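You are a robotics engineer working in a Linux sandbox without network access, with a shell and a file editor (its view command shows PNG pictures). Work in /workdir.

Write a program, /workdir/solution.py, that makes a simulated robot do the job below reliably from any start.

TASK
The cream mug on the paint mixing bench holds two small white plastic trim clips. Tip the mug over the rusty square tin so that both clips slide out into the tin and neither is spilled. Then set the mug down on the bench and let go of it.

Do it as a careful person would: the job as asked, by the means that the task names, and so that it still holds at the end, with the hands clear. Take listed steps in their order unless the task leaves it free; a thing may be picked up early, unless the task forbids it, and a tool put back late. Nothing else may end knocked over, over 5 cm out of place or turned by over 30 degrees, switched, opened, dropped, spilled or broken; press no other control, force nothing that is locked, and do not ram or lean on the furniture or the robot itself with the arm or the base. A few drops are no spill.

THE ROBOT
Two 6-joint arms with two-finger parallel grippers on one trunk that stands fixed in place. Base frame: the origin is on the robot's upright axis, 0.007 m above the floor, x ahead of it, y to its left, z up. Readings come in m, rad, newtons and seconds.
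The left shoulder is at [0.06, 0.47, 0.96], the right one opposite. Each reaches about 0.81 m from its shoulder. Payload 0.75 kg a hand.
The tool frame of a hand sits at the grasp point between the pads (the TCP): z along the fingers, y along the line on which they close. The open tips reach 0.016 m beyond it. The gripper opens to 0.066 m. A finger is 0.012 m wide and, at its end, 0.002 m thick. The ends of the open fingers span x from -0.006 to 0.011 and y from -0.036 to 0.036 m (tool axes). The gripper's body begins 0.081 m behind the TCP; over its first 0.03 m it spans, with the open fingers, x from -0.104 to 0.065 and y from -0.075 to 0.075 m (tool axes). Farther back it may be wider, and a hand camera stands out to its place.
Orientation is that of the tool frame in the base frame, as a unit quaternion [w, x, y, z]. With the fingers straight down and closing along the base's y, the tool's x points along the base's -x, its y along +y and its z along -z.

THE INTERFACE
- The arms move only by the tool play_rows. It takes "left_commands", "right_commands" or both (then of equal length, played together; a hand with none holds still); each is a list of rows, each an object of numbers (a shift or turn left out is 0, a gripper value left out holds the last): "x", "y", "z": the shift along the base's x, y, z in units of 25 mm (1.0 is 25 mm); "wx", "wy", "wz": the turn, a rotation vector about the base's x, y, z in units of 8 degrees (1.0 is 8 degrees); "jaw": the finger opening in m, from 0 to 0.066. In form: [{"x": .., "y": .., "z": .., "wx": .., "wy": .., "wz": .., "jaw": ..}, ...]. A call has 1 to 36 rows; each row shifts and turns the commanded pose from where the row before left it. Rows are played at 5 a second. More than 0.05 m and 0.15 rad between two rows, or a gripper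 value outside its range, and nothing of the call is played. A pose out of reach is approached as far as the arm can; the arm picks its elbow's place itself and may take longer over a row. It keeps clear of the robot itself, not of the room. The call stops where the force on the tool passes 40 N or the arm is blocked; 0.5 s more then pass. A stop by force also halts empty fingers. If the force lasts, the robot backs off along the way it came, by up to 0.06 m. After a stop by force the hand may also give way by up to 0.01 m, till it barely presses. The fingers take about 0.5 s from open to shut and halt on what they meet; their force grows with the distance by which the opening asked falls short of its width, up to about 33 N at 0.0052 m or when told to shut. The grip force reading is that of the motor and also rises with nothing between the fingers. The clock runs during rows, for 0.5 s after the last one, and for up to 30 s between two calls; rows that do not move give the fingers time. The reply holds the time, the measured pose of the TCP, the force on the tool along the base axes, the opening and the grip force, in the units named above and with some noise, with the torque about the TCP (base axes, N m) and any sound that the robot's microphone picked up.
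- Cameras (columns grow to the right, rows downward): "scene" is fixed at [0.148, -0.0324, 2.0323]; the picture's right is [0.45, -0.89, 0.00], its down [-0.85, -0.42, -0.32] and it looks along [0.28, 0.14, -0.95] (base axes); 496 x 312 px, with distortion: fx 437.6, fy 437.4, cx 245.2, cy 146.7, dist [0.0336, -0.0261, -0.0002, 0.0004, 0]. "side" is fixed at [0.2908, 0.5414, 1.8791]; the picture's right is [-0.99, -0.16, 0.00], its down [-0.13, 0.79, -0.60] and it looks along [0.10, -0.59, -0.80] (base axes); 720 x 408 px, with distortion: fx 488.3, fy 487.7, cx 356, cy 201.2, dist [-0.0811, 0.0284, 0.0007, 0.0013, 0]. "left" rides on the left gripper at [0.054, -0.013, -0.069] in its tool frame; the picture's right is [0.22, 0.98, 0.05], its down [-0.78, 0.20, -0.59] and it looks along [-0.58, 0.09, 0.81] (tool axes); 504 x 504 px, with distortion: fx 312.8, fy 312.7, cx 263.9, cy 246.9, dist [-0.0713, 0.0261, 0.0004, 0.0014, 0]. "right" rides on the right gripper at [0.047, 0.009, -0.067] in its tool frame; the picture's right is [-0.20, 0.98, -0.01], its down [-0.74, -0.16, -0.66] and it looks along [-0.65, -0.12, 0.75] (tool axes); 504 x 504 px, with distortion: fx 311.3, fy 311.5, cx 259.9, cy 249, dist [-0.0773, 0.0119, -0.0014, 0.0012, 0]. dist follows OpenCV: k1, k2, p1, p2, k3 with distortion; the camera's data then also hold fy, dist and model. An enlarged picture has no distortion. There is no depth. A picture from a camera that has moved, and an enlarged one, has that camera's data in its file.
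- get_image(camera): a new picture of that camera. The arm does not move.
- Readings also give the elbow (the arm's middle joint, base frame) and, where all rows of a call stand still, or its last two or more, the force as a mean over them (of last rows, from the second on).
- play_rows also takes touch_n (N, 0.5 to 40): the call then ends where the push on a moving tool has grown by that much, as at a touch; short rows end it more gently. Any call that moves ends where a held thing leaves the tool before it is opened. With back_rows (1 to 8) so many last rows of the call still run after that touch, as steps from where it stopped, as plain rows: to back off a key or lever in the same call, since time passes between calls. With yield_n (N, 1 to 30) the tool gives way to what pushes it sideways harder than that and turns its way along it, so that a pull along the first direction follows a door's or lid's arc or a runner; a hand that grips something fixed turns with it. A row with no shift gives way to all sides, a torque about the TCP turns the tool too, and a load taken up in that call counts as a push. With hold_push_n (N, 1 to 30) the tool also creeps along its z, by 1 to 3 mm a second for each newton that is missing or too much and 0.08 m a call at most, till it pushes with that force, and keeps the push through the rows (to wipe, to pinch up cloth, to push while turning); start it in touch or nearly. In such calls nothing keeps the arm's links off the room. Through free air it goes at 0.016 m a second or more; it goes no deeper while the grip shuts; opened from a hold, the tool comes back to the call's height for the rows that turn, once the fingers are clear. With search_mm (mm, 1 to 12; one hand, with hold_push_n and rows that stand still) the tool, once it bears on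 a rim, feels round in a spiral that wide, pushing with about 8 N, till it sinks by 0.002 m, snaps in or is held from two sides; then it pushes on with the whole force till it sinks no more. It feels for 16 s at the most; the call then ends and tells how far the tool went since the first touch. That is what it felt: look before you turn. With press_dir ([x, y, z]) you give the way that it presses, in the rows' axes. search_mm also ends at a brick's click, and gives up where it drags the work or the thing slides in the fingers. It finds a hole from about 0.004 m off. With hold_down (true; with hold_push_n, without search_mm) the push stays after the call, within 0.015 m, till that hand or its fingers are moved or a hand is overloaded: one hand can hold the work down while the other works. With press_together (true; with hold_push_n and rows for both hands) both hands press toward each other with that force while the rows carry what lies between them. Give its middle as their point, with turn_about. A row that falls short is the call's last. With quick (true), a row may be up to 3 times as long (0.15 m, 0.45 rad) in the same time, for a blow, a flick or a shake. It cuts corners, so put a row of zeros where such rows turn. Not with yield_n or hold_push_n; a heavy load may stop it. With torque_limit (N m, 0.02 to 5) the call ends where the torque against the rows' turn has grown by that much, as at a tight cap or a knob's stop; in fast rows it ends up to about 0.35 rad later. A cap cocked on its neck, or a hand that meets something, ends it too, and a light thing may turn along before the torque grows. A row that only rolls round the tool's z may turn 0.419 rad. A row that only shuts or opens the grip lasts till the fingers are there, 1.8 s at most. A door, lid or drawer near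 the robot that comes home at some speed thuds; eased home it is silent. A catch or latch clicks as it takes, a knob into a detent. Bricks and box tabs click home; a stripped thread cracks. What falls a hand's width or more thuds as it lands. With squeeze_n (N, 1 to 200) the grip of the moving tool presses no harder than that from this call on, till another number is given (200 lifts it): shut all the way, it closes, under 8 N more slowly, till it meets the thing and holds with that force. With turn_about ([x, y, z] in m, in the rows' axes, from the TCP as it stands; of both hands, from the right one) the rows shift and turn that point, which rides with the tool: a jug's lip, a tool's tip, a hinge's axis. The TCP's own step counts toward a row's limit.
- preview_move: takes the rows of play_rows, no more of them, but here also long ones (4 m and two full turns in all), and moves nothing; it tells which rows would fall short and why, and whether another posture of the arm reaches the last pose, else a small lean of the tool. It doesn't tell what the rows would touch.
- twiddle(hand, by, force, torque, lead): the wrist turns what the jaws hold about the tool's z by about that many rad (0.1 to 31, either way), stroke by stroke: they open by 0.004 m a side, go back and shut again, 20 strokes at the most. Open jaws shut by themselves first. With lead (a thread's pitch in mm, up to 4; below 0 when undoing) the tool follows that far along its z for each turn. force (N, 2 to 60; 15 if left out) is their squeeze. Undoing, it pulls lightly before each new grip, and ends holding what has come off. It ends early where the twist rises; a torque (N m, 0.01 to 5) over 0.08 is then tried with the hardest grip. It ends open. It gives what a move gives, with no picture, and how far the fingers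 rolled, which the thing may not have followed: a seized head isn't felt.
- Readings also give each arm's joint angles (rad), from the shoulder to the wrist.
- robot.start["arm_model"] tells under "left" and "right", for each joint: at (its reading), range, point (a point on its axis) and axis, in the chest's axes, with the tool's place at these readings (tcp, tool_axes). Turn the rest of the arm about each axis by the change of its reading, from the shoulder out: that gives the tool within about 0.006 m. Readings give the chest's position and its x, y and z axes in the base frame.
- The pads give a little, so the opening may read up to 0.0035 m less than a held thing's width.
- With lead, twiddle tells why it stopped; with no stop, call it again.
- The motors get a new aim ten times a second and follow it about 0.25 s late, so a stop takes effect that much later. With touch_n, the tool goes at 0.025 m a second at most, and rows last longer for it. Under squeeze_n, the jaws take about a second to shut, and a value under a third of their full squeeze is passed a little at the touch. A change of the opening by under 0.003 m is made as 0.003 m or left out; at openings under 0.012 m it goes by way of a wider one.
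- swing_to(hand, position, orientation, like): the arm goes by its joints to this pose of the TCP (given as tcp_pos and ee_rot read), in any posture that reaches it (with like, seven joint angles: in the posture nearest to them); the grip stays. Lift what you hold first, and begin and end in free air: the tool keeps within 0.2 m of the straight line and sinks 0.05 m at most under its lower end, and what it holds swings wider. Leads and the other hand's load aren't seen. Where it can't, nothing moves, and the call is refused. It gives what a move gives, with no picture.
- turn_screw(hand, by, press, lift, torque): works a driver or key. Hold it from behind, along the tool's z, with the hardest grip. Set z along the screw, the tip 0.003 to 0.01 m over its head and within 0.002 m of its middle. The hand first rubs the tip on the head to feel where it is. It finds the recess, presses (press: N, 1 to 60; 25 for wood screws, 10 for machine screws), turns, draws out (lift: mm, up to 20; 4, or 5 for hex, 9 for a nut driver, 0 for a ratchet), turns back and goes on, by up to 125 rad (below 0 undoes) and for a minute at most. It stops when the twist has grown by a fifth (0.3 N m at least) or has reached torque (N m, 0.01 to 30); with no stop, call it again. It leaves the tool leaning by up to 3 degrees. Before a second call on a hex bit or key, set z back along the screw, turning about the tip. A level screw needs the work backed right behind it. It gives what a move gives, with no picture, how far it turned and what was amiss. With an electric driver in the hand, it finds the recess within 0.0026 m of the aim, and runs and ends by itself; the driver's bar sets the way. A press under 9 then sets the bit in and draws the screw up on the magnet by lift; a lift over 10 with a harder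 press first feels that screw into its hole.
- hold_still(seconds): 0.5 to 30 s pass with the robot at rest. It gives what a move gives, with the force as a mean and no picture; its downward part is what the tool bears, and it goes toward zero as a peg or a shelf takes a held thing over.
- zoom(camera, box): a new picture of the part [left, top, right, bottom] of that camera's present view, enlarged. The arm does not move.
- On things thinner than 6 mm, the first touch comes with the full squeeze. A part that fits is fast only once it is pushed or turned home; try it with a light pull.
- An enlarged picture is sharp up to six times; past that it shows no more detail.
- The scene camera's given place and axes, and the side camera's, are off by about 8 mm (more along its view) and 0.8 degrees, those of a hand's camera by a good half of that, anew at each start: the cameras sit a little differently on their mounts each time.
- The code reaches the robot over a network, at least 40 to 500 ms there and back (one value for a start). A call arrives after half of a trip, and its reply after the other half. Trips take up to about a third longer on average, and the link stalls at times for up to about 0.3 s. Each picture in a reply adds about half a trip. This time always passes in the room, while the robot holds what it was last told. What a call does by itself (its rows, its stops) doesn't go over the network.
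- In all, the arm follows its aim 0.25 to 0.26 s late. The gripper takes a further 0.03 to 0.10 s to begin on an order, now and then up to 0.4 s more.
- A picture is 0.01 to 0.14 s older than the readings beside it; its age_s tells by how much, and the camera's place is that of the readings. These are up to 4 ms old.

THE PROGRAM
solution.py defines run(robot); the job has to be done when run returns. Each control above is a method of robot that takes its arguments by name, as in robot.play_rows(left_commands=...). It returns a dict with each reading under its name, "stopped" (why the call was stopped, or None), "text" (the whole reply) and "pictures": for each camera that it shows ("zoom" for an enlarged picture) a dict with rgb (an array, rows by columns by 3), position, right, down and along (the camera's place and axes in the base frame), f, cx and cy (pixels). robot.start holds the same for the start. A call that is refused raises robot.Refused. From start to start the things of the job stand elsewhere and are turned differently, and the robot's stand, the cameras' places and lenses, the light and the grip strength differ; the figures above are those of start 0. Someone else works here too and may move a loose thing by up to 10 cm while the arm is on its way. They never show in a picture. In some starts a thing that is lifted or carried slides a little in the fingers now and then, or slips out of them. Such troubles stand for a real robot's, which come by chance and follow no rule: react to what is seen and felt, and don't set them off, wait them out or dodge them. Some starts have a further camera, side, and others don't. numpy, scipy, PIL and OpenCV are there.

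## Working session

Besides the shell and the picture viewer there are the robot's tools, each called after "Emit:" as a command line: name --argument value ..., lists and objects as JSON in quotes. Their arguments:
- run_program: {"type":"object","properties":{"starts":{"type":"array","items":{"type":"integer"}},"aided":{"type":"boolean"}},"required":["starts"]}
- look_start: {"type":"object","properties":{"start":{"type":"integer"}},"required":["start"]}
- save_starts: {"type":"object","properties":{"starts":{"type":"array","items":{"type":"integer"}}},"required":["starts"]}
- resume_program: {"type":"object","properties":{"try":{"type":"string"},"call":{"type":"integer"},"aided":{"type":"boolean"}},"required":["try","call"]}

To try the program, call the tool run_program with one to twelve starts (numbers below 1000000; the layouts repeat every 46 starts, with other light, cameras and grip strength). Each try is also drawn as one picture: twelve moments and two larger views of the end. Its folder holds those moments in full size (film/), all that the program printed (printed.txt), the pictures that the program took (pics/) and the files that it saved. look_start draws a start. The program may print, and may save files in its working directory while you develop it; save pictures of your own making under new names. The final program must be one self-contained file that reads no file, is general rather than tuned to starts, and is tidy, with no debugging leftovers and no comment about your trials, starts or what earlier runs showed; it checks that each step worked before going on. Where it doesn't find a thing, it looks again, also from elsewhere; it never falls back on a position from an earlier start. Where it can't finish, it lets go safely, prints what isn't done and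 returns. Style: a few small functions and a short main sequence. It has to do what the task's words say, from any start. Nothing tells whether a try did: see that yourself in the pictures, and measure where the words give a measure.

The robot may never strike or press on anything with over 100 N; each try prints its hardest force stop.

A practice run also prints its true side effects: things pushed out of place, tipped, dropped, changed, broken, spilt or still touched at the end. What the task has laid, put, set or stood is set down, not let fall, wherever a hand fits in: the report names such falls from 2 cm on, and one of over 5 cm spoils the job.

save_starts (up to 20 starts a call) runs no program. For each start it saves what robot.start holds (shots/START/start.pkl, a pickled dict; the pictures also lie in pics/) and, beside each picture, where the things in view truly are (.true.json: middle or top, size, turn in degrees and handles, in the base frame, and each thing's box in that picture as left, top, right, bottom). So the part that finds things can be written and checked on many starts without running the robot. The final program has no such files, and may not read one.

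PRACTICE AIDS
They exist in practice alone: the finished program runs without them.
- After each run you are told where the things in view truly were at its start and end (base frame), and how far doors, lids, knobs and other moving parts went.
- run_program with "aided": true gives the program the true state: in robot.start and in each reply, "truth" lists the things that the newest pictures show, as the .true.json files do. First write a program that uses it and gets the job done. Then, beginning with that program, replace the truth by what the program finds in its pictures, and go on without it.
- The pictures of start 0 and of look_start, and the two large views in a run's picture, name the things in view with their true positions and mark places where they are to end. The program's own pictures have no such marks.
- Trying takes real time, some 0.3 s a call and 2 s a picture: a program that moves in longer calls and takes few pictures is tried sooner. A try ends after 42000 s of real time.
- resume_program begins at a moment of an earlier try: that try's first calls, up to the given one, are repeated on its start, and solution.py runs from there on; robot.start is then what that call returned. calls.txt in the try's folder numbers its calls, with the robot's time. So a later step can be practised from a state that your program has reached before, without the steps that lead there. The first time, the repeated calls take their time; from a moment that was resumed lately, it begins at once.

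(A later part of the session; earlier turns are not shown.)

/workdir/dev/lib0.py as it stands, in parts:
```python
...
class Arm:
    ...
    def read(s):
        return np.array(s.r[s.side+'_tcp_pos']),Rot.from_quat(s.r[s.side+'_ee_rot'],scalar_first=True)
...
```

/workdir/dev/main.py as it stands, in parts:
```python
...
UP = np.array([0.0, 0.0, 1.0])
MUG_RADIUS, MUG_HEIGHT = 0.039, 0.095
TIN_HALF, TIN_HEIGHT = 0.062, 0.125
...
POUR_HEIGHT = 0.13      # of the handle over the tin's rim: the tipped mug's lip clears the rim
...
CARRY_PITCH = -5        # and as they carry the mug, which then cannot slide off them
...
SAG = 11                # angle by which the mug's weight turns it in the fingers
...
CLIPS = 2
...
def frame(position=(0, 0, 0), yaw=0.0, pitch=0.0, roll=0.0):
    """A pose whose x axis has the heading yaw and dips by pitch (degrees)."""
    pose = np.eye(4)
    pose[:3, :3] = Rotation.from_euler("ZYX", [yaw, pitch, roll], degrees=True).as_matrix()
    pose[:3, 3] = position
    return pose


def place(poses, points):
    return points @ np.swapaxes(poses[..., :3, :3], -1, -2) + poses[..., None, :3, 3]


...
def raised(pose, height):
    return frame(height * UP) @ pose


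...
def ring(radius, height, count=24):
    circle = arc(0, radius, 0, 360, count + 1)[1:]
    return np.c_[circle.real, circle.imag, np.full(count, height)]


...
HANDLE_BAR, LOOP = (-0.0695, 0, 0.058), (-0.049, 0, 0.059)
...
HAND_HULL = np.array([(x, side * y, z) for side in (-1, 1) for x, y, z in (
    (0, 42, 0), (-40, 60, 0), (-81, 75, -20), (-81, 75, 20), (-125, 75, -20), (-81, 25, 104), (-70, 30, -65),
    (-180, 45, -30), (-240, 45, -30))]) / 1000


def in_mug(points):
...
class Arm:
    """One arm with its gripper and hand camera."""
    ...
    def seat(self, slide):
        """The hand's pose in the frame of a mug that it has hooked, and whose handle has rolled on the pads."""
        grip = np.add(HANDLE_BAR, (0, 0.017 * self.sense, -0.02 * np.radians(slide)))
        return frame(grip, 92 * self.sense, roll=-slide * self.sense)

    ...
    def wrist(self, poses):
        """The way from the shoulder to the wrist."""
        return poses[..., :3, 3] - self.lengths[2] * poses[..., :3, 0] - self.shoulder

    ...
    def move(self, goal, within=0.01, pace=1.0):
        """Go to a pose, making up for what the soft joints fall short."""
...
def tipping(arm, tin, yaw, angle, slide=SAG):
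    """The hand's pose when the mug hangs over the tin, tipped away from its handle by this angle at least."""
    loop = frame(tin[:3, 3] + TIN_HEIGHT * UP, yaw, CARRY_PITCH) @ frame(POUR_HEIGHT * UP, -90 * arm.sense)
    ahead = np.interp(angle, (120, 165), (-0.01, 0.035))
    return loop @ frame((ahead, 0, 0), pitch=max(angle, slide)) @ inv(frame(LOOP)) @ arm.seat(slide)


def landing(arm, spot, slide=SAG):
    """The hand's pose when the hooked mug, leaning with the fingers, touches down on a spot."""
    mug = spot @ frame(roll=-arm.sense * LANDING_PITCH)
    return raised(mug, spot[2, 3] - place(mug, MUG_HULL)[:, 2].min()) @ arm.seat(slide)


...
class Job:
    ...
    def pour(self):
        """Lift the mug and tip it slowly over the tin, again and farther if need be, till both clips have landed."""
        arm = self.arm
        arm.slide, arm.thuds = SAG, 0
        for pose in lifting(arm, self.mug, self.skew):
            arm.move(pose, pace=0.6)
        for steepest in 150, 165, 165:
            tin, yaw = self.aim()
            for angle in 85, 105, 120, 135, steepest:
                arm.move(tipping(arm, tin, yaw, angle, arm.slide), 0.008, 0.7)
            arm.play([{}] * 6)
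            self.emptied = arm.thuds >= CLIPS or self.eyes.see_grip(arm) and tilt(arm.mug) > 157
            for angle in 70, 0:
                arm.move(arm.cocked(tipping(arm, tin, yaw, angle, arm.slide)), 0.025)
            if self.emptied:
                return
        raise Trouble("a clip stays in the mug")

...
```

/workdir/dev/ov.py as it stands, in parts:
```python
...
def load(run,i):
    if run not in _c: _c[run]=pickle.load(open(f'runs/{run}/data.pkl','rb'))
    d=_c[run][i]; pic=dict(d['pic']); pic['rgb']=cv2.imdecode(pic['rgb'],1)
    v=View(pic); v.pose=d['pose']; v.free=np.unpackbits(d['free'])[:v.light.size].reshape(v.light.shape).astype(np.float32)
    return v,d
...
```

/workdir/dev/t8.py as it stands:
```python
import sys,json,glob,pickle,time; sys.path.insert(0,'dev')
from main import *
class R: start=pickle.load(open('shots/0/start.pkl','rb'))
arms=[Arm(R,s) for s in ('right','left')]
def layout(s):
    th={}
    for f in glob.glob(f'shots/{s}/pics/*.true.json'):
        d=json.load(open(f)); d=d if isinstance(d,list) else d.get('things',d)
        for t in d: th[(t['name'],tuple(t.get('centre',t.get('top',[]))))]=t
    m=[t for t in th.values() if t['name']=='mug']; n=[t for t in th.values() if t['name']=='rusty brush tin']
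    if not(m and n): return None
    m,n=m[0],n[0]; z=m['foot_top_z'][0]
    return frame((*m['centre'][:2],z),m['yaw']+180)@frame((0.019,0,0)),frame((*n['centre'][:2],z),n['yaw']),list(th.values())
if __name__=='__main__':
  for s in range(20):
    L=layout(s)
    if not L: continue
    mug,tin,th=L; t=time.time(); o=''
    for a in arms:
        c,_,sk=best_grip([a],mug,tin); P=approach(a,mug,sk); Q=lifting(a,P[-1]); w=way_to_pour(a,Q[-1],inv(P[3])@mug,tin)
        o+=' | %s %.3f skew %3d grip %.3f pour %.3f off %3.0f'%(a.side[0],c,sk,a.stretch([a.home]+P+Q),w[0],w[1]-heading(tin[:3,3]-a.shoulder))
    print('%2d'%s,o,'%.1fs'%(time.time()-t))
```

```bash
cd /workdir && python3 dev/g.py 027; grep -v "^  fit" runs/027_start62/log.txt | cut -c1-170 | awk 'NR<=105'; echo; grep -B5 -A3 STOP runs/027_start154/log.txt | cut -c1-200
```

```text
027_start108  <.48> rGRIP9.3/26 aim[.54 T10/8 w7.2] <.45> aim[.62 T10/8 w7.2] <.40> {T102 7,-5,36} ! {T117 -18,-6,35} ! {T133 -29,-2,44} {T144 -36,-13,54} <.49> lan[.56 T6/12 w5.9] lan[.53 T13/12 w5.9] t15 t15 t15 t15 t2 t1 t3 <.49> 
     OK / 
027_start154  <.36> rGRIP9.2/23 aim[.56 T11/11 w7.3] <.41> aim[.47 T14/11 w7.3] <.62> cameras cam[.49 T14/11 w66.0] <.56> {T101 6,4,32} {T115 -22,3,30} !! {T130 -30,6,34} {T145 -37,-2,49} STOP(draw_back:force) <.37> lan[.54 T7/9 w7.0] lan[.43 T10/9 w7.0] t3 <.36> 
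     OK / 
027_start200  <.39> rGRIP9.3/34 aim[.55 T11/12 w7.2] <.46> aim[.62 T13/12 w7.2] <.38> {T103 -0,-3,37} ! {T118 -25,-0,43} ! {T134 -32,-0,44} {T148 -41,-9,59} <.41> lan[.53 T8/12 w7.2] lan[.53 T12/12 w7.2] t1 <.49> 
     OK / 
027_start62  <.46> rGRIP9.5/23 aim[.55 T14/14 w7.7] <.40> aim[.56 T15/14 w7.7] <.31> STOP(draw_back:force) <.40> aim[.59 T7/15 w6.8] <.39> aim[.52 T16/15 w6.8] <.36> {T113 -8,3,25} !! STOP(pour:force) {T130 -31,2,25} {T145 -39,4,28} STOP(pour:force) STOP(pour:force) STOP(pour:force) STOP(pour:force) STOP(draw_back:force) STOP(draw_back:force) <.46> lan[.57 T21/24 w4.3] lan[.40 T21/24 w4.3] t3 t7 t7 t7 t1 <.46> <.47> rGRIP10.0/22 shift_mug <.47> <.46> rGRIP9.5/23 aim[.56 T7/7 w6.6] <.43> aim[.56 T8/7 w6.6] <.36> {T103 -7,-1,21} {T117 -23,-6,26} {T132 -39,-10,40} {T147 -40,-8,47} pou[.53 T146/147 w6.6] pou[.45 T150/147 w6.6] aim[.60 T4/10 w6.1] <.41> aim[.56 T11/10 w6.1] <.36> aim[.57 T11/11 w6.1] <.38> aim[.58 T13/11 w6.1] <.40> {T102 -0,0,28} {T117 -26,0,23} {T132 -33,3,31} {T160 -45,-1,63} pou[.46 T175/160 w6.1] pou[.45 T161/160 w6.1] <.47> lan[.57 T6/8 w6.1] lan[.43 T9/8 w6.1] t12 t11 t10 t9 <.47> 
     Trouble: the right hand did not get to its goal / OK / 
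13.8 r take 6 483.3 -147.7 1141.8 57.3 -5.5 0.2 w 66.0/0 F 14 e0.005 j-48,-43,42 ([0.593, -0.093, 0.934], 166.0, 0) 
15.9 r take 7 489.3 -146.5 1041.2 58.1 41.5 0.8 w 66.0/0 F 17 e0.005 j-143,-37,130 ([0.593, -0.093, 0.934], 166.0, 0) 
18.2 r close_in 1 489.0 -146.8 1039.2 57.4 42.3 -0.3 w 66.0/0 F 17 e0.005 j-145,-37,131 ([0.593, -0.093, 0.934], 166.0, 0) 
20.9 r close_in 2 484.2 -159.1 1028.2 56.6 43.9 -2.2 w 66.0/0 F 19 e0.005 j-146,-37,130 ([0.593, -0.093, 0.934], 166.0, 0) 
22.0 r close_in 2 480.4 -165.9 1037.9 56.4 44.3 -2.5 w 66.0/0 F 10 e0.005 j-148,-39,131 ([0.593, -0.093, 0.934], 166.0, 0) 
25.4 r close_in 5 496.4 -145.0 997.2 56.0 20.2 -4.6 w 66.0/0 F 7 e0.007 j-68,-30,49 ([0.593, -0.093, 0.934], 166.0, 0) 
26.6 r close_in 3 496.4 -146.3 972.3 55.9 20.3 -4.5 w 66.0/0 F 7 e0.006 j-61,-31,42 ([0.593, -0.093, 0.934], 166.0, 0) 
30.8 r jaw 8 495.5 -146.5 970.9 56.1 20.5 -4.4 w 24.1/0 F 6 e0.006 j-61,-32,42 ([0.593, -0.093, 0.934], 166.0, 0) 
32.4 r close_in 4 515.4 -111.4 954.7 57.3 23.3 -2.0 w 24.1/0 F 15 e0.007 j-68,-27,52 ([0.593, -0.093, 0.934], 166.0, 0) 
33.3 r close_in 1 516.2 -108.3 956.7 57.3 23.5 -1.9 w 24.1/0 F 13 e0.008 j-69,-27,54 ([0.593, -0.093, 0.934], 166.0, 0) 
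35.3 r take 3 523.3 -93.8 955.4 57.1 23.6 -2.5 w 24.1/0 F 15 e0.008 j-70,-25,55 ([0.593, -0.093, 0.934], 166.0, 0) 
36.2 r take 1 524.1 -93.6 952.6 57.1 23.7 -2.5 w 24.1/0 F 15 e0.008 j-70,-25,54 ([0.593, -0.093, 0.934], 166.0, 0) 
37.9 r take 5 540.6 -68.2 939.3 57.1 23.3 -2.5 w 24.1/0 F 16 e0.008 j-69,-24,55 ([0.593, -0.093, 0.934], 166.0, 0) 
40.4 r jaw 8 541.1 -67.9 939.3 56.9 23.2 -2.2 w 9.5/23 F 15 e0.009 j-69,-23,55 ([0.591, -0.092, 0.934], 165.0, 1) 
42.9 r pour 8 536.1 -75.0 1009.0 68.5 -3.9 0.9 w 7.7/23 F 15 e0.004 j-52,-56,40 ([0.586, -0.104, 0.993], 159.0, 15) 
45.4 r pour 9 544.6 -73.0 1110.9 68.7 -3.5 1.7 w 7.7/23 F 13 e0.004 j-64,-47,59 ([0.593, -0.102, 1.095], 160.0, 15) 
47.1 r pour 5 537.1 -77.1 1143.1 68.9 -3.7 1.6 w 7.7/23 F 12 e0.004 j-68,-46,64 ([0.585, -0.105, 1.128], 160.0, 15) 
50.0 r aim 10 510.3 82.6 1166.1 42.8 -6.5 -3.3 w 7.7/23 F 22 e0.038 j42,-17,-45 ([0.545, 0.038, 1.15], 134.0, 13) 
51.3 r aim 3 515.3 88.3 1147.2 42.7 -6.7 -2.8 w 7.7/24 F 12 e0.038 j38,-18,-41 ([0.55, 0.043, 1.131], 134.0, 14) 
  SEEN 0.55 T14 hand -64.1 -0.8 57.3 87.9 4.2 -11.6
  SEEN 0.56 T15 hand -85.0 3.1 46.6 90.0 5.0 -12.9
56.4 r rise_to 1 517.3 89.1 1159.0 42.5 -6.3 -3.1 w 7.7/23 F 19 e0.049 j45,-16,-48 ([0.552, 0.044, 1.143], 134.0, 13) 
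57.8 r draw_back 10 530.6 68.0 1108.2 46.9 -3.1 0.1 w 7.5/23 F 21 e0.012 j10,-17,-9 ([0.567, 0.025, 1.09], 137.0, 13) STOP stopped in row 4 (right hand): the force on the
59.1 r rise_to 3 535.4 74.2 1148.3 47.0 -1.5 0.0 w 7.5/24 F 12 einf j23,-7,-23 ([0.571, 0.032, 1.131], 137.0, 13) 
63.4 r draw_back 18 538.4 -81.3 1176.7 67.7 -13.7 2.4 w 7.1/24 F 23 e0.004 j-55,-50,56 ([0.585, -0.111, 1.158], 158.0, 21) 
68.6 r aim 15 452.0 162.9 1160.0 50.5 -6.7 -3.0 w 6.8/23 F 21 e0.164 j56,-13,-60 ([0.486, 0.12, 1.141], 137.0, 14) 
69.9 r aim 3 458.5 168.7 1143.6 50.8 -6.4 -2.3 w 6.8/23 F 15 e0.184 j52,-12,-55 ([0.493, 0.125, 1.124], 137.0, 15) 
  SEEN 0.59 T7 hand -69.2 2.5 53.0 93.6 -8.2 -9.6
  SEEN 0.52 T16 hand -85.6 5.9 43.7 95.0 -1.2 -17.9
77.6 r pour 15 476.4 164.9 1154.8 45.6 -5.6 70.3 w 5.8/22 F 12 e0.263 j87,-15,-18 ([0.472, 0.158, 1.103], -91.0, 93) 
79.5 r pour 5 478.6 164.5 1152.3 46.4 -6.5 90.9 w 5.1/23 F 7 e0.256 j78,-14,12 ([0.461, 0.168, 1.104], -56.0, 113) 
  LIP T113 -8,3,25
81.0 r pour 4 485.4 161.3 1140.0 46.1 -5.4 106.0 w 5.1/22 F 6 e0.244 j76,-14,30 ([0.458, 0.171, 1.099], -50.0, 128)  heard: thud, thud
82.3 r pour 2 486.4 160.8 1135.6 45.8 -4.0 105.8 w 5.1/23 F 13 e0.244 j83,-14,22 ([0.459, 0.17, 1.095], -48.0, 128) 
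83.6 r pour 3 486.3 160.5 1143.6 45.9 -2.8 105.5 w 4.4/23 F 18 e0.263 j97,-14,8 ([0.456, 0.166, 1.103], -47.0, 129) 
85.1 r pour 2 485.2 160.8 1151.2 46.6 -6.1 106.5 w 4.4/22 F 2 e0.257 j79,-13,27 ([0.457, 0.168, 1.11], -50.0, 130) STOP stopped in row 2 (right hand): the force on the to
  LIP T130 -31,2,25
86.7 r pour 4 500.3 152.5 1123.6 45.8 -4.3 120.5 w 4.4/23 F 26 e0.225 j69,-13,52 ([0.465, 0.164, 1.092], -47.0, 144) 
88.2 r pour 4 504.3 150.1 1115.6 45.6 -1.1 119.9 w 4.4/23 F 30 einf j86,-12,34 ([0.467, 0.161, 1.085], -45.0, 144) 
90.0 r pour 5 503.1 150.1 1144.9 46.1 -5.3 121.5 w 4.3/23 F 37 einf j78,-12,42 ([0.466, 0.162, 1.114], -48.0, 145) 
  LIP T145 -39,4,28
91.0 r pour 4 504.6 148.9 1143.3 46.0 -5.5 121.6 w 4.3/23 F 2 einf j75,-12,45 ([0.468, 0.161, 1.112], -48.0, 145) STOP stopped in row 2 (right hand): the force on the too
93.2 r pour 7 515.3 142.6 1105.8 45.6 -2.7 135.6 w 4.3/23 F 33 einf j63,-12,73 ([0.474, 0.157, 1.086], -45.0, 160) 
95.4 r pour 6 521.1 138.8 1111.7 45.1 0.5 134.2 w 4.3/23 F 6 einf j95,-10,39 ([0.479, 0.153, 1.092], -45.0, 159) STOP stopped in row 6 (right hand): the force on the tool
96.5 r rise_to 2 521.2 138.6 1152.2 45.1 0.5 133.9 w 4.3/23 F 21 e0.306 j135,-15,-2 ([0.478, 0.153, 1.132], -45.0, 159) 
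98.1 r pour 3 521.6 142.7 1083.1 45.7 -0.5 136.7 w 4.3/23 F 11 einf j64,-11,73 ([0.479, 0.157, 1.065], -45.0, 161) STOP stopped in row 3 (right hand): the force on the to
99.4 r rise_to 3 524.1 143.2 1157.8 45.2 -0.9 136.1 w 4.3/22 F 19 e6.362 j142,-17,-7 ([0.481, 0.158, 1.139], -45.0, 161) 
100.7 r pour 3 528.3 147.3 1087.6 44.7 1.6 136.0 w 4.3/23 F 14 einf j104,-11,32 ([0.486, 0.162, 1.07], -45.0, 161) STOP stopped in row 3 (right hand): the force on the to
101.9 r rise_to 3 529.4 148.7 1125.6 44.6 2.2 137.4 w 4.3/23 F 17 e8.010 j145,-19,-9 ([0.486, 0.164, 1.109], -45.0, 163) 
102.8 r rise_to 2 528.9 148.0 1130.2 44.6 2.2 137.4 w 4.3/23 F 13 e8.744 j148,-21,-12 ([0.485, 0.164, 1.114], -45.0, 162) 
104.2 r draw_back 28 536.5 147.9 1069.1 44.3 5.2 131.8 w 4.4/23 F 19 e0.302 j127,-13,5 ([0.493, 0.16, 1.049], -44.0, 156) STOP stopped in row 3 (right hand): the force on
105.4 r rise_to 4 537.2 149.6 1093.1 44.5 5.8 132.8 w 4.3/22 F 14 e8.686 j151,-22,-18 ([0.494, 0.162, 1.074], -43.0, 157) 
106.6 r draw_back 55 540.4 150.8 1062.7 44.0 7.7 131.3 w 4.4/23 F 18 e6.054 j144,-19,-13 ([0.497, 0.162, 1.043], -43.0, 155) STOP stopped in row 3 (right hand): the force
107.5 r rise_to 5 540.3 149.6 1074.7 43.9 7.6 131.6 w 4.4/24 F 16 e8.423 j149,-22,-18 ([0.496, 0.162, 1.056], -43.0, 155) 
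120.0 r draw_back 55 543.7 -75.7 1147.7 69.2 -7.7 3.9 w 4.3/23 F 13 e0.004 j-63,-49,63 ([0.583, -0.114, 1.127], 163.0, 29) 
121.5 r draw_back 3 536.6 -82.7 1173.4 68.5 -13.1 -0.4 w 4.3/23 F 25 e0.004 j-56,-51,54 ([0.577, -0.121, 1.155], 164.0, 27) 
124.8 r land 5 558.4 -128.6 1165.0 78.6 -7.3 -1.1 w 4.3/23 F 22 e0.003 j-76,-63,72 ([0.604, -0.162, 1.15], 172.0, 24) 
126.4 r land 4 569.2 -125.0 1139.7 78.7 -6.7 -1.1 w 4.3/23 F 18 e0.003 j-75,-64,70 ([0.615, -0.158, 1.124], 171.0, 24) 
128.9 r land 9 569.3 -125.2 1022.4 78.8 -5.5 -0.5 w 4.3/23 F 3 e0.003 j-70,-69,54 ([0.615, -0.159, 1.007], 171.0, 24) 
  SEEN 0.57 T21 hand -70.5 7.1 44.8 89.2 1.0 -20.3
  SEEN 0.40 T21 hand -80.8 18.5 40.7 90.9 4.2 -18.6
132.3 r sink 5 572.2 -112.4 1004.1 80.6 5.8 -8.8 w 4.3/23 F 20 e0.003 j-83,-62,55 ([0.62, -0.147, 1.0], 169.0, 16) 
133.7 r sink 3 574.0 -103.4 994.6 80.9 11.9 -14.0 w 4.3/23 F 20 e0.003 j-90,-59,56 ([0.623, -0.138, 0.996], 168.0, 15) 
134.9 r sink 2 574.8 -98.2 982.2 80.7 15.0 -16.2 w 4.3/23 F 23 e0.004 j-94,-57,56 ([0.624, -0.132, 0.987], 168.0, 16) 
135.8 r sink 1 574.8 -96.3 970.2 80.9 16.8 -17.4 w 4.3/23 F 22 e0.004 j-95,-56,56 ([0.624, -0.13, 0.976], 168.0, 17) 
136.7 r sink 1 575.7 -94.4 959.0 80.7 17.4 -18.2 w 4.3/22 F 16 e0.004 j-95,-56,54 ([0.625, -0.128, 0.966], 169.0, 18) 
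137.6 r sink 1 578.3 -93.5 954.1 79.9 17.5 -19.1 w 4.3/23 F 3 e0.004 j-95,-55,53 ([0.627, -0.127, 0.962], 168.0, 17) 
138.6 r sink 1 578.5 -93.4 949.6 79.9 17.4 -19.4 w 4.3/23 F 5 e0.004 j-94,-55,52 ([0.627, -0.127, 0.958], 168.0, 17) 
139.5 r sink 1 577.4 -93.5 944.6 79.8 17.5 -19.3 w 4.3/23 F 3 e0.004 j-94,-55,51 ([0.626, -0.127, 0.952], 168.0, 17) 
140.4 r sink 1 576.9 -93.5 941.1 79.9 17.4 -19.4 w 4.3/23 F 4 e0.004 j-93,-55,50 ([0.626, -0.127, 0.949], 168.0, 17) 
141.3 r sink 1 576.5 -93.4 936.9 79.9 17.4 -19.4 w 4.3/23 F 4 e0.004 j-93,-55,49 ([0.625, -0.127, 0.945], 168.0, 17) 
142.2 r sink 1 576.9 -93.5 934.5 79.9 17.2 -19.6 w 4.3/23 F 4 e0.004 j-92,-55,48 ([0.626, -0.127, 0.943], 168.0, 17) 
143.2 r sink 1 577.3 -93.0 933.6 79.9 17.0 -20.2 w 4.3/23 F 9 e0.004 j-92,-55,47 ([0.626, -0.127, 0.942], 168.0, 17) 
144.1 r sink 1 577.7 -92.7 933.1 79.8 16.7 -20.5 w 4.3/23 F 8 e0.004 j-92,-55,47 ([0.627, -0.127, 0.942], 168.0, 16) 
146.4 r jaw 8 577.6 -93.1 926.2 79.8 17.0 -20.0 w 24.0/0 F 4 e0.004 j-91,-55,47 ([0.633, -0.127, 0.939], 176.0, 9) 
147.6 r let_go 2 577.1 -96.0 924.5 79.9 18.2 -16.3 w 24.3/1 F 18 e0.004 j-93,-54,51 ([0.634, -0.129, 0.937], 173.0, 3) 
148.9 r let_go 3 576.7 -106.1 931.3 78.7 19.9 -9.2 w 24.7/1 F 21 e0.004 j-95,-53,60 ([0.633, -0.135, 0.939], -179.0, 7) 
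150.0 r let_go 2 574.3 -109.3 934.3 78.4 21.4 -3.4 w 24.3/0 F 24 e0.004 j-97,-53,68 ([0.629, -0.135, 0.94], -176.0, 7) 
151.1 r let_go 2 570.4 -111.9 939.9 78.3 22.3 1.0 w 24.0/0 F 24 e0.004 j-98,-52,73 ([0.626, -0.136, 0.94], -176.0, 7) 
153.9 r jaw 8 569.7 -112.6 939.7 78.4 22.7 0.7 w 35.0/0 F 12 e0.004 j-99,-52,73 ([0.626, -0.135, 0.94], -177.0, 8) 
155.7 r let_go 4 568.7 -143.6 952.0 77.8 22.2 0.5 w 35.0/0 F 23 e0.004 j-99,-55,72 ([0.619, -0.139, 0.935], -177.0, 1) 
158.0 r jaw 8 567.0 -143.8 953.1 78.2 22.0 0.3 w 50.0/0 F 12 e0.004 j-99,-55,71 ([0.622, -0.139, 0.936], -176.0, 2) 
160.0 r let_go 6 558.8 -197.4 981.0 77.7 21.1 -0.1 w 50.2/0 F 20 e0.003 j-100,-60,70 ([0.617, -0.148, 0.934], -168.0, 0) 
161.1 r let_go 2 554.2 -198.5 975.3 77.9 21.3 -0.2 w 50.2/0 F 21 e0.003 j-100,-60,68 ([0.617, -0.148, 0.934], -168.0, 0) 
164.4 r jaw 8 552.7 -198.6 975.0 78.0 21.2 -0.3 w 0.0/17 F 16 e0.003 j-99,-60,68 ([0.617, -0.148, 0.934], -168.0, 0) 
165.9 r retire 3 554.4 -224.9 1041.5 78.8 42.1 0.4 w 0.0/17 F 9 e0.003 j-133,-68,101 ([0.617, -0.148, 0.934], -168.0, 0) 
168.0 r retire 7 554.9 -221.6 1150.6 76.2 -4.8 0.1 w 0.0/17 F 18 e0.003 j-79,-72,71 ([0.617, -0.148, 0.934], -168.0, 0) 
170.1 r retire 7 421.1 -257.6 1152.4 30.6 -3.3 -2.7 w 0.0/17 F 15 e0.007 j-0,-27,-2 ([0.617, -0.148, 0.934], -168.0, 0) 
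177.8 r jaw 8 299.0 -469.8 1154.8 -156.6 89.1 -157.0 w 66.0/0 F 3 einf j-0,109,-0 ([0.617, -0.148, 0.934], -168.0, 0) 
187.7 r take 5 466.4 -158.9 1163.0 12.7 -5.5 -0.4 w 66.0/0 F 14 e0.004 j58,-47,-53 ([0.617, -0.148, 0.934], -168.0, 0) 
189.9 r take 7 467.7 -153.3 1064.0 11.2 41.3 -0.9 w 66.0/0 F 16 e0.005 j140,-44,-124 ([0.617, -0.148, 0.934], -168.0, 0) 
192.2 r close_in 1 469.7 -156.5 1061.2 11.8 42.7 0.2 w 66.0/0 F 14 e0.005 j143,-45,-126 ([0.617, -0.148, 0.934], -168.0, 0) 
194.8 r close_in 2 468.6 -173.5 1032.4 10.6 42.3 -4.7 w 66.0/0 F 19 e0.005 j138,-39,-125 ([0.617, -0.148, 0.934], -168.0, 0) 
196.0 r close_in 2 464.1 -179.7 1044.7 10.6 42.3 -5.0 w 66.0/0 F 10 e0.005 j140,-41,-127 ([0.617, -0.148, 0.934], -168.0, 0) 
199.2 r close_in 5 490.1 -175.6 997.9 13.7 19.6 -1.1 w 66.0/0 F 7 e0.006 j67,-33,-53 ([0.617, -0.148, 0.934], -168.0, 0) 
200.5 r close_in 3 491.9 -175.1 976.4 13.6 19.5 -1.5 w 66.0/0 F 7 e0.006 j61,-34,-46 ([0.617, -0.148, 0.934], -168.0, 0) 
204.9 r jaw 8 492.7 -176.4 976.0 13.3 19.1 -1.5 w 24.1/0 F 6 e0.006 j61,-35,-45 ([0.617, -0.148, 0.934], -168.0, 0) 
206.7 r close_in 4 522.6 -162.3 955.8 12.6 20.8 -3.7 w 24.1/0 F 14 e0.006 j63,-33,-50 ([0.617, -0.148, 0.934], -168.0, 0) 
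207.6 r close_in 1 526.7 -161.1 960.0 12.6 20.8 -3.7 w 24.1/0 F 15 e0.006 j64,-32,-52 ([0.617, -0.148, 0.934], -168.0, 0) 
209.6 r take 3 543.2 -157.0 952.4 12.5 20.8 -3.0 w 24.1/0 F 14 e0.006 j63,-31,-51 ([0.617, -0.148, 0.934], -168.0, 0) 
211.4 r take 5 574.2 -150.7 941.5 12.5 20.7 -2.8 w 24.1/0 F 16 e0.007 j63,-29,-52 ([0.617, -0.148, 0.934], -168.0, 0) 
213.7 r jaw 8 575.5 -150.3 940.2 12.5 20.5 -3.0 w 10.0/22 F 13 e0.007 j62,-29,-51 ([0.617, -0.148, 0.934], -168.0, 0) 
214.8 r shift_mug 2 575.2 -150.6 939.5 12.2 21.2 -3.5 w 10.0/22 F 5 e0.007 j64,-29,-54 ([0.617, -0.148, 0.934], -168.0, 1) 
216.2 r shift_mug 3 575.3 -150.5 939.8 12.0 22.5 -3.7 w 10.0/22 F 11 e0.007 j68,-28,-58 ([0.617, -0.148, 0.934], -168.0, 0) 
217.5 r shift_mug 3 576.0 -149.9 946.3 12.0 22.9 -4.3 w 10.0/23 F 12 e0.007 j71,-27,-62 ([0.617, -0.147, 0.937], -168.0, 4) 

  LIP T145 -37,-2,49
63.0 r pour 6 566.2 37.5 1152.5 37.4 -5.7 139.0 w 7.2/20 F 29 e0.038 j39,-17,100 ([0.536, 0.066, 1.13], -58.0, 145) 
66.0 r pour 12 526.2 74.4 1183.1 45.0 -11.4 58.9 w 7.2/20 F 12 e0.045 j20,-17,38 ([0.54, 0.061, 1.131], 159.0, 67) 
67.0 r pour 2 518.5 73.3 1203.3 41.7 -16.4 57.9 w 7.2/20 F 17 e0.044 j27,-23,29 ([0.536, 0.062, 1.151], 163.0, 66) 
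69.4 r pour 9 517.1 84.0 1180.6 44.4 -14.2 0.2 w 7.0/20 F 8 e0.043 j22,-22,-22 ([0.553, 0.039, 1.162], 136.0, 15) 
70.8 r draw_back 10 533.4 48.9 1112.9 50.7 -8.1 1.7 w 7.0/20 F 19 e0.008 j-10,-26,11 ([0.572, 0.006, 1.095], 141.0, 12) STOP stopped in row 5 (right hand): the force on the tool passed its limit 
72.0 r rise_to 3 539.3 56.8 1141.9 50.4 -6.1 2.1 w 7.0/20 F 11 e0.021 j-14,-17,15 ([0.575, 0.013, 1.123], 141.0, 12) 
75.8 r draw_back 16 536.7 -80.0 1182.4 68.4 -14.2 1.4 w 7.0/20 F 24 e0.004 j-56,-50,56 ([0.584, -0.111, 1.166], 160.0, 15) 
  fit 20 recognise tin 0.42 544.9 72.7 881.2 -15.0 0.0 0.0 | off -35.1 -7.3 1.2 -15.0 0.0 0.0
```

View /workdir/runs/027_start62/film.png

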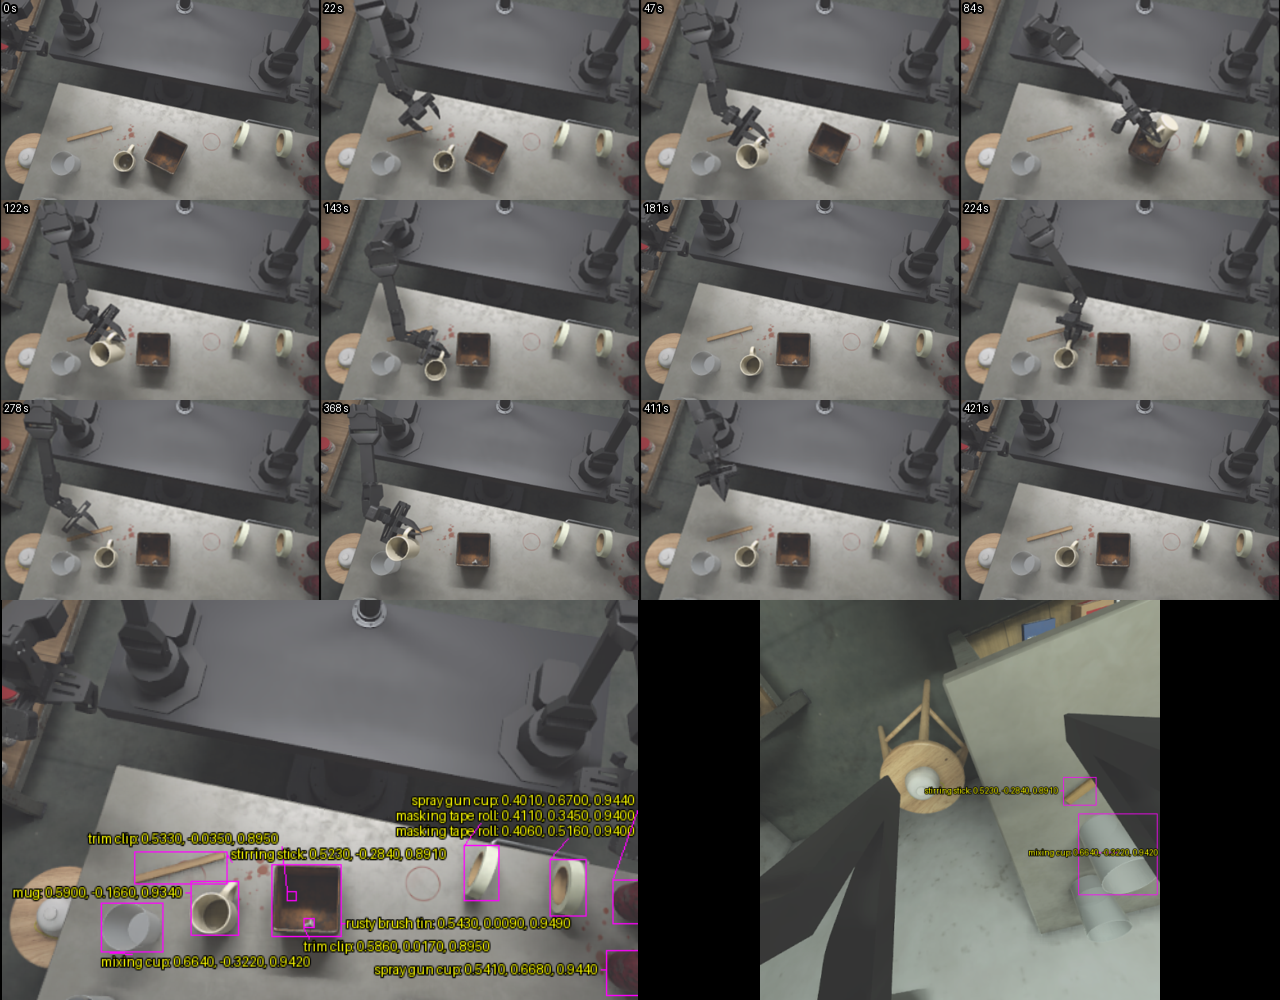

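```bash
cd /workdir && cat dev/t11.py; cat > dev/t30.py <<'E'
"""force reading against stretch and nod, from logs"""
import sys,glob,re,pickle,numpy as np
sys.path.insert(0,'dev'); from main import *
import matplotlib; matplotlib.use('Agg'); import matplotlib.pyplot as plt
class R: start=pickle.load(open('shots/0/start.pkl','rb'))
arms={s[0]:Arm(R,s) for s in('right','left')}
rows=[]
for f in sorted(sum([glob.glob('runs/%s*/log.txt'%a) for a in sys.argv[1:]],[])):
    prev=None
    for l in open(f):
        p=l.split()
        if len(p)<16 or p[1] not in 'rl' or p[0] in('fit','SEEN','LIP'): continue
        v=list(map(float,p[4:10])); T=frame(np.array(v[:3])/1000,*v[3:]); a=arms[p[1]]
        st=norm(a.wrist(T))/a.lengths[:2].sum(); nod=abs(int(p[15][1:].split(',')[1])); F=float(p[13])
        held=float(p[11].split('/')[0])<12 and float(p[11].split('/')[0])>2
        if 'STOP' in l: print(f,p[0],p[2],'from st %.3f nod %d'%prev[:2],'to %.3f %d'%(st,nod),'dz %.0f'%(v[2]-prev[2]))
        if v[2]>990: rows.append((st,nod,F,held))
        prev=(st,nod,v[2])
r=np.array(rows)
for lo,hi in zip([0,.6,.7,.75,.8,.84,.87,.89,.91,.93,.95],[.6,.7,.75,.8,.84,.87,.89,.91,.93,.95,1.1]):
    o=''
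    for a,b in((0,18),(18,25),(25,40),(40,130)):
        m=(r[:,0]>=lo)&(r[:,0]<hi)&(r[:,1]>=a)&(r[:,1]<b)
        o+='  n%4d p90 %4.0f max %3.0f |'%(m.sum(),*(np.percentile(r[m,2],[90,100]) if m.any() else (0,0)))
    print('%.2f'%lo,o)
E
python3 - <<'E'
import re
s=open('/workdir/dev/t30.py').read().replace("import matplotlib; matplotlib.use('Agg'); import matplotlib.pyplot as plt\n","")
open('/workdir/dev/t30.py','w').write(s)
E
python3 dev/t30.py 01 02
```

```text
import sys; sys.path.insert(0,'dev')
from t8 import *
from multiprocessing import Pool
A={a.side:a for a in arms}
def one(s):
    L=layout(s)
    if not L: return ''
    class Rb:
        start=pickle.load(open(f'shots/{s}/start.pkl','rb'))
        def get_image(camera): return Rb.start
    mug,tin,th=L; t=time.time(); o='%2d'%(s%46); E=Eyes(Rb,A); cups=E.cups(mug); P=Planner(A,tin,cups); o+=str([c[:2].round(2).tolist() for c in cups] or '')
    for a in arms:
        c,_,sk=Planner({0:a},tin,cups).best(P.hooking,mug,HOOK_SKEWS); o+=' %s %.3f %3d|'%(a.side[0],c,sk)
    try:
        a,sk,spot=P.plan(mug,E.litter); o+=' %s skew %d'%(a.side,sk)
        if spot is not None:
            o+=' %.3f'%P.shifting(a,mug,sk,spot)
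            c,a,sk=P.best(P.hooking,spot,HOOK_SKEWS); o+=' spot %s turn %.0f lit %.3f tin %.3f then %s %d %.3f'%(np.round(gap(mug,spot)[0][:2],2),gap(mug,spot)[1][2],E.litter(mug,spot[None,:3,3])[0],norm(gap(spot,tin)[0]),a.side,sk,c); mug=spot
        e,y=P.pouring(a,lifting(a,mug,sk)[-1]); o+=' pour %.3f off %.0f'%(e,y-heading(tin[:3,3]-a.shoulder))
        class B(Arm): pose=tipping(a,tin,y,0)
        b=B(R,a.side); ls=P.landing_spot(b,mug,sk); o+=' land %.2f turn %.0f %.3f'%(gap(mug,ls)[0][1],gap(mug,ls)[1][2],P.strain(a,lifting(a,ls,90*a.sense)[::-1]+[landing(a,ls),]+approach(a,ls,90*a.sense)[::-1]))
    except Trouble as e: o+=str(e)
    return o+' %.1fs'%(time.time()-t)
if __name__=='__main__':
    for o in Pool(2).map(one,range(20) if len(sys.argv)<2 else sorted(int(x.split('/')[1]) for x in glob.glob('shots/*'))[20:]): print(o)Traceback (most recent call last):
  File "/workdir/dev/t30.py", line 13, in <module>
    st=norm(a.wrist(T))/a.lengths[:2].sum(); nod=abs(int(p[15][1:].split(',')[1])); F=float(p[13])
                                                         ~~~~~~~~~~~~~~~~~~~~^^^
IndexError: list index out of range
```

```bash
cd /workdir && sed -i "s/if len(p)<16 or/if len(p)<16 or p[15][0]!='j' or/" dev/t30.py && python3 dev/t30.py 01 02; cat dev/t8.py | head -30; python3 dev/t11.py
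```

```text
runs/025_start108/log.txt 75.0 land from st 0.908 nod 15 to 0.859 17 dz -50
runs/025_start16/log.txt 73.7 land from st 0.913 nod 16 to 0.869 17 dz -53
runs/026_start154/log.txt 72.3 land from st 0.917 nod 15 to 0.880 16 dz -54
runs/026_start62/log.txt 85.0 land from st 0.918 nod 16 to 0.885 16 dz -47
runs/027_start154/log.txt 70.8 draw_back from st 0.914 nod 22 to 0.859 26 dz -68
runs/027_start62/log.txt 57.8 draw_back from st 0.917 nod 16 to 0.881 17 dz -51
runs/027_start62/log.txt 85.1 pour from st 0.977 nod 14 to 0.975 13 dz 8
runs/027_start62/log.txt 91.0 pour from st 0.974 nod 12 to 0.973 12 dz -2
runs/027_start62/log.txt 95.4 pour from st 0.961 nod 12 to 0.969 10 dz 6
runs/027_start62/log.txt 98.1 pour from st 0.988 nod 15 to 0.961 11 dz -69
runs/027_start62/log.txt 100.7 pour from st 0.997 nod 17 to 0.979 11 dz -70
runs/027_start62/log.txt 104.2 draw_back from st 1.000 nod 21 to 0.987 13 dz -61
runs/027_start62/log.txt 106.6 draw_back from st 1.000 nod 22 to 0.997 19 dz -30
0.00   n   0 p90    0 max   0 |  n   0 p90    0 max   0 |  n 153 p90   15 max  18 |  n 116 p90   14 max  19 |
0.60   n   0 p90    0 max   0 |  n   1 p90   14 max  14 |  n 179 p90   18 max  20 |  n 181 p90   17 max  21 |
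0.70   n   0 p90    0 max   0 |  n   2 p90   18 max  19 |  n 125 p90   20 max  22 |  n  88 p90   18 max  21 |
0.75   n   3 p90   19 max  19 |  n  21 p90   21 max  24 |  n  56 p90   22 max  26 |  n 234 p90   21 max  25 |
0.80   n   4 p90   13 max  13 |  n  35 p90   23 max  24 |  n  60 p90   24 max  26 |  n 170 p90   24 max  28 |
0.84   n   5 p90   22 max  22 |  n  31 p90   22 max  30 |  n  92 p90   26 max  28 |  n  92 p90   23 max  27 |
0.87   n  12 p90   26 max  29 |  n  23 p90   26 max  28 |  n  40 p90   25 max  29 |  n  64 p90   26 max  28 |
0.89   n  42 p90   29 max  29 |  n  16 p90   28 max  29 |  n   6 p90   28 max  29 |  n   5 p90   19 max  23 |
0.91   n  53 p90   29 max  30 |  n  28 p90   28 max  30 |  n   0 p90    0 max   0 |  n   0 p90    0 max   0 |
0.93   n   0 p90    0 max   0 |  n   1 p90   24 max  24 |  n   0 p90    0 max   0 |  n   0 p90    0 max   0 |
0.95   n  19 p90   31 max  37 |  n   5 p90   18 max  18 |  n   0 p90    0 max   0 |  n   0 p90    0 max   0 |
import sys,json,glob,pickle,time; sys.path.insert(0,'dev')
from main import *
class R: start=pickle.load(open('shots/0/start.pkl','rb'))
arms=[Arm(R,s) for s in ('right','left')]
def layout(s):
    th={}
    for f in glob.glob(f'shots/{s}/pics/*.true.json'):
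        d=json.load(open(f)); d=d if isinstance(d,list) else d.get('things',d)
        for t in d: th[(t['name'],tuple(t.get('centre',t.get('top',[]))))]=t
    m=[t for t in th.values() if t['name']=='mug']; n=[t for t in th.values() if t['name']=='rusty brush tin']
    if not(m and n): return None
    m,n=m[0],n[0]; z=m['foot_top_z'][0]
    return frame((*m['centre'][:2],z),m['yaw']+180)@frame((0.019,0,0)),frame((*n['centre'][:2],z),n['yaw']),list(th.values())
if __name__=='__main__':
  for s in range(20):
    L=layout(s)
    if not L: continue
    mug,tin,th=L; t=time.time(); o=''
    for a in arms:
        c,_,sk=best_grip([a],mug,tin); P=approach(a,mug,sk); Q=lifting(a,P[-1]); w=way_to_pour(a,Q[-1],inv(P[3])@mug,tin)
        o+=' | %s %.3f skew %3d grip %.3f pour %.3f off %3.0f'%(a.side[0],c,sk,a.stretch([a.home]+P+Q),w[0],w[1]-heading(tin[:3,3]-a.shoulder))
    print('%2d'%s,o,'%.1fs'%(time.time()-t))
 0 r 1.525  76| l 1.028 -76| right skew 0 0.018 spot [-0.06  0.01] turn 45 lit 0.000 tin 0.154 then left -69 0.012 pour 0.005 off 16 land 0.00 turn 21 0.007 1.8s
 1 r 0.017  62| l inf -62| right skew 62 pour 0.007 off -24 land 0.00 turn -28 0.007 0.4s
 2 r 9.029  76| l 0.090 -62| left skew -12 0.013 spot [0. 0.] turn 15 lit 0.000 tin 0.338 then left -69 0.014 pour 0.006 off 8 land 0.00 turn 21 0.011 0.6s
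 3[[0.69, -0.24]] r 0.295  62| l 2.721 -90| right skew 0 0.025 spot [-0.06 -0.02] turn 0 lit 0.000 tin 0.162 then right 69 0.028 pour 0.021 off 0 land 0.00 turn -21 0.007 5.6s

 5 r 0.017  76| l 1.066 -83| right skew 76 pour 0.006 off -32 land 0.00 turn -14 0.008 0.4s
 6 r 9.016  69| l 0.727 -76| right skew 0 0.007 spot [-0.06  0.03] turn 30 lit 0.000 tin 0.247 then left -69 0.020 pour 0.010 off 0 land 0.04 turn 31 0.034 2.2s
 7 r 0.013  69| l 0.548 -83| right skew 69 pour 0.006 off -32 land -0.02 turn -21 0.007 0.5s
 8 r 9.018  69| l 0.453 -62| right skew 0 0.007 spot [-0.03  0.  ] turn 15 lit 0.000 tin 0.236 then left -76 0.022 pour 0.008 off 0 land 0.04 turn 14 0.024 0.8s
 9 r 0.019  76| l 1.003 -69| right skew 76 pour 0.007 off -24 land -0.02 turn -14 0.008 0.4s
10 r 0.015  69| l 0.986 -90| right skew 69 pour 0.008 off -16 land -0.04 turn -21 0.007 0.4s
11 r 0.013  69| l 0.440 -76| right skew 69 pour 0.006 off -32 land 0.00 turn -21 0.008 0.5s
12 r 9.017  69| l 0.017 -69| left skew -69 pour 0.007 off 0 land 0.04 turn 21 0.009 0.5s
13 r inf  62| l 0.412 -62| left skew -12 0.013 spot [-0.06  0.  ] turn -0 lit 0.000 tin 0.205 then left -69 0.014 pour 0.007 off 8 land 0.00 turn 21 0.008 1.7s
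14 r 0.013  69| l 0.698 -69| right skew 69 pour 0.007 off -24 land 0.00 turn -21 0.008 0.4s
15[[0.66, -0.25]] r 1.109  76| l 9.084 -76| right skew 0 0.010 spot [-0.13  0.07] turn -15 lit 0.000 tin 0.271 then left -69 0.016 pour 0.007 off 8 land 0.04 turn 21 0.008 5.5s
16 r 0.065  69| l 1.805 -62| right skew 69 pour 0.057 off -8 land -0.02 turn -21 0.017 0.4s
17 r 0.017  69| l 0.589 -90| right skew 69 pour 0.011 off -8 land 0.00 turn -21 0.007 0.4s
18 r 0.014  69| l 1.253 -83| right skew 69 pour 0.007 off -24 land 0.00 turn -21 0.007 0.5s
19 r 9.023  76| l 0.995 -62| right skew 12 0.013 spot [-0.06 -0.02] turn 30 lit 0.000 tin 0.168 then left -62 0.017 pour 0.006 off 0 land 0.00 turn 28 0.007 1.9s
```

```bash
cd /workdir && cp dev/main.py dev/main_v10.py && python3 - <<'E'
s=open('dev/main.py').read()
def rep(a,b):
    global s
    assert s.count(a)==1,a
    s=s.replace(a,b)
rep('''    """The hand's pose when the mug hangs over the tin, tipped away from its handle by this angle at least."""
    loop = frame(tin[:3, 3] + TIN_HEIGHT * UP, yaw, CARRY_PITCH) @ frame(POUR_HEIGHT * UP, -90 * arm.sense)
    ahead = np.interp(angle, (120, 165), (-0.01, 0.035))
    return loop @ frame((ahead, 0, 0), pitch=max(angle, slide)) @ inv(frame(LOOP)) @ arm.seat(slide)
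''','''    """The hand's pose when the mug hangs over the tin, tipped away from its handle by this angle at least.

    Toward a far tin the fingers point up more steeply, which lowers the wrist and keeps the elbow bent.
    """
    rim = tin[:3, 3] + TIN_HEIGHT * UP
    pitch = np.interp(norm(rim - arm.shoulder) / arm.lengths.sum(), (0.8, 0.9), (CARRY_PITCH, -20))
    loop = frame(rim + (POUR_HEIGHT - 0.08) * UP, yaw, pitch) @ frame(0.08 * UP, -90 * arm.sense)
    ahead = np.interp(angle, (120, 165), (-0.01, 0.035))
    hand = loop @ frame((ahead, 0, 0), pitch=max(angle, slide)) @ inv(frame(LOOP)) @ arm.seat(slide)
    return raised(hand, max(rim[2] + 0.03 - place(hand, GRIPPER_HULL)[:, 2].min(), 0))
''')
rep('''    (-180, 45, -30), (-240, 45, -30))]) / 1000
''','''    (-180, 45, -30), (-240, 45, -30))]) / 1000
GRIPPER_HULL = HAND_HULL[HAND_HULL[:, 0] > -0.1]
''')
rep('''                arm.move(tipping(arm, tin, yaw, angle, arm.slide), 0.008, 0.7)
''','''                arm.move(tipping(arm, tin, yaw, angle, arm.slide), 0.008, 0.7)
                self.emptied = arm.thuds >= CLIPS
''')
open('dev/main.py','w').write(s)
E
cat > dev/t31.py <<'E'
import sys; sys.path.insert(0,'dev')
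from t8 import *
import main_v10 as old
a=arms[0]
for d in (0.55,0.62,0.65,0.68,0.70,0.72,0.74,0.76,0.78):
    tin=frame(a.shoulder*[1,1,0]+[d*.7071,d*.7071,0.887]); o='%.2f'%d
    for f in old.tipping,tipping:
        P=np.array([f(a,tin,45,ang) for ang in (0,85,105,120,135,150,165)])
        w=a.wrist(P); span=norm(w,axis=1); up,fo,_=a.lengths
        nod=np.degrees(np.arccos(np.clip((span**2+fo**2-up**2)/(2*span*fo),-1,1))-np.arcsin(w[:,2]/span)+np.arcsin(P[:,2,0]))
        lip=[]
        for p in P[2:5]:
            r=place(p@inv(a.seat(SAG)),ring(MUG_RADIUS,MUG_HEIGHT,90)); lip.append(place(inv(frame(tin[:3,3]+TIN_HEIGHT*UP,45)),r[r[:,2].argmin()])[0])
        o+=' | st %.3f nod %2.0f hull %s lip %s'%(span.max()/(up+fo),nod.min(),(place(P,GRIPPER_HULL)[1:,:,2].min(1)*1000-1012).round().astype(int),(np.array(lip)[1]*1000).round().astype(int))
    print(o)
for s in range(20):
    L=layout(s)
    if L: print(s,L[1][:2,3],L[0][:2,3].round(2),['%.3f'%norm((L[1][:3,3]-b.shoulder)[:2]) for b in arms])
E
python3 dev/t31.py; python3 dev/g.py 02 | grep -o '!.*!' | tr -cd '!\n' | sort | uniq -c
```

```text
0.55 | st 0.659 nod 29 hull [64 67 65 61 42 29] lip [-6 23 35] | st 0.666 nod 29 hull [64 67 65 61 43 30] lip [-1 23 36]
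0.62 | st 0.763 nod 24 hull [64 67 65 61 42 29] lip [-6 23 35] | st 0.771 nod 24 hull [64 67 65 61 43 30] lip [-1 23 36]
0.65 | st 0.809 nod 21 hull [64 67 65 61 42 29] lip [-6 23 35] | st 0.812 nod 23 hull [63 65 63 60 41 30] lip [-4 23 36]
0.68 | st 0.856 nod 17 hull [64 67 65 61 42 29] lip [-6 23 35] | st 0.843 nod 27 hull [56 59 57 53 35 30] lip [-5 22 35]
0.70 | st 0.887 nod 14 hull [64 67 65 61 42 29] lip [-6 23 35] | st 0.865 nod 30 hull [52 55 53 49 31 30] lip [-7 22 35]
0.72 | st 0.918 nod 11 hull [64 67 65 61 42 29] lip [-6 23 35] | st 0.890 nod 32 hull [48 50 49 45 30 30] lip [-11  21  34]
0.74 | st 0.949 nod  6 hull [64 67 65 61 42 29] lip [-6 23 35] | st 0.921 nod 29 hull [47 50 48 44 30 30] lip [-11  21  34]
0.76 | st 0.980 nod -0 hull [64 67 65 61 42 29] lip [-6 23 35] | st 0.953 nod 25 hull [47 50 48 44 30 30] lip [-11  21  34]
0.78 | st 1.012 nod -11 hull [64 67 65 61 42 29] lip [-6 23 35] | st 0.985 nod 17 hull [47 50 48 44 30 30] lip [-11  21  34]
0 [0.477 0.16 ] [0.5 0. ] ['0.756', '0.519']
1 [0.449 0.017] [ 0.55 -0.21] ['0.623', '0.597']
2 [0.548 0.313] [ 0.56 -0.02] ['0.923', '0.513']
3 [0.52  0.061] [ 0.63 -0.07] ['0.703', '0.615']
5 [0.351 0.089] [ 0.41 -0.1 ] ['0.630', '0.479']
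6 [0.497 0.166] [ 0.54 -0.11] ['0.772', '0.532']
7 [0.469 0.008] [ 0.44 -0.17] ['0.629', '0.617']
8 [0.575 0.14 ] [ 0.56 -0.1 ] ['0.798', '0.612']
9 [0.46  0.053] [ 0.47 -0.12] ['0.658', '0.578']
10 [0.451 0.084] [ 0.48 -0.07] ['0.678', '0.549']
11 [0.458 0.025] [ 0.41 -0.16] ['0.635', '0.597']
12 [0.563 0.181] [ 0.49 -0.11] ['0.823', '0.580']
13 [0.587 0.203] [0.59 0.  ] ['0.855', '0.591']
14 [0.397 0.102] [ 0.48 -0.14] ['0.664', '0.499']
15 [0.584 0.18 ] [ 0.66 -0.15] ['0.835', '0.599']
16 [0.545 0.06 ] [ 0.61 -0.1 ] ['0.718', '0.635']
17 [0.408 0.132] [ 0.51 -0.12] ['0.695', '0.485']
18 [0.482 0.022] [ 0.52 -0.17] ['0.648', '0.615']
19 [0.491 0.169] [0.5  0.03] ['0.771', '0.526']Traceback (most recent call last):
  File "/workdir/dev/g.py", line 4, in <module>
    L=open(r+'/log.txt').read().split('\n'); o=''; w=''; T='?'; last=''
      ~~~~^^^^^^^^^^^^^^
FileNotFoundError: [Errno 2] No such file or directory: 'runs/020_start4/log.txt'
```

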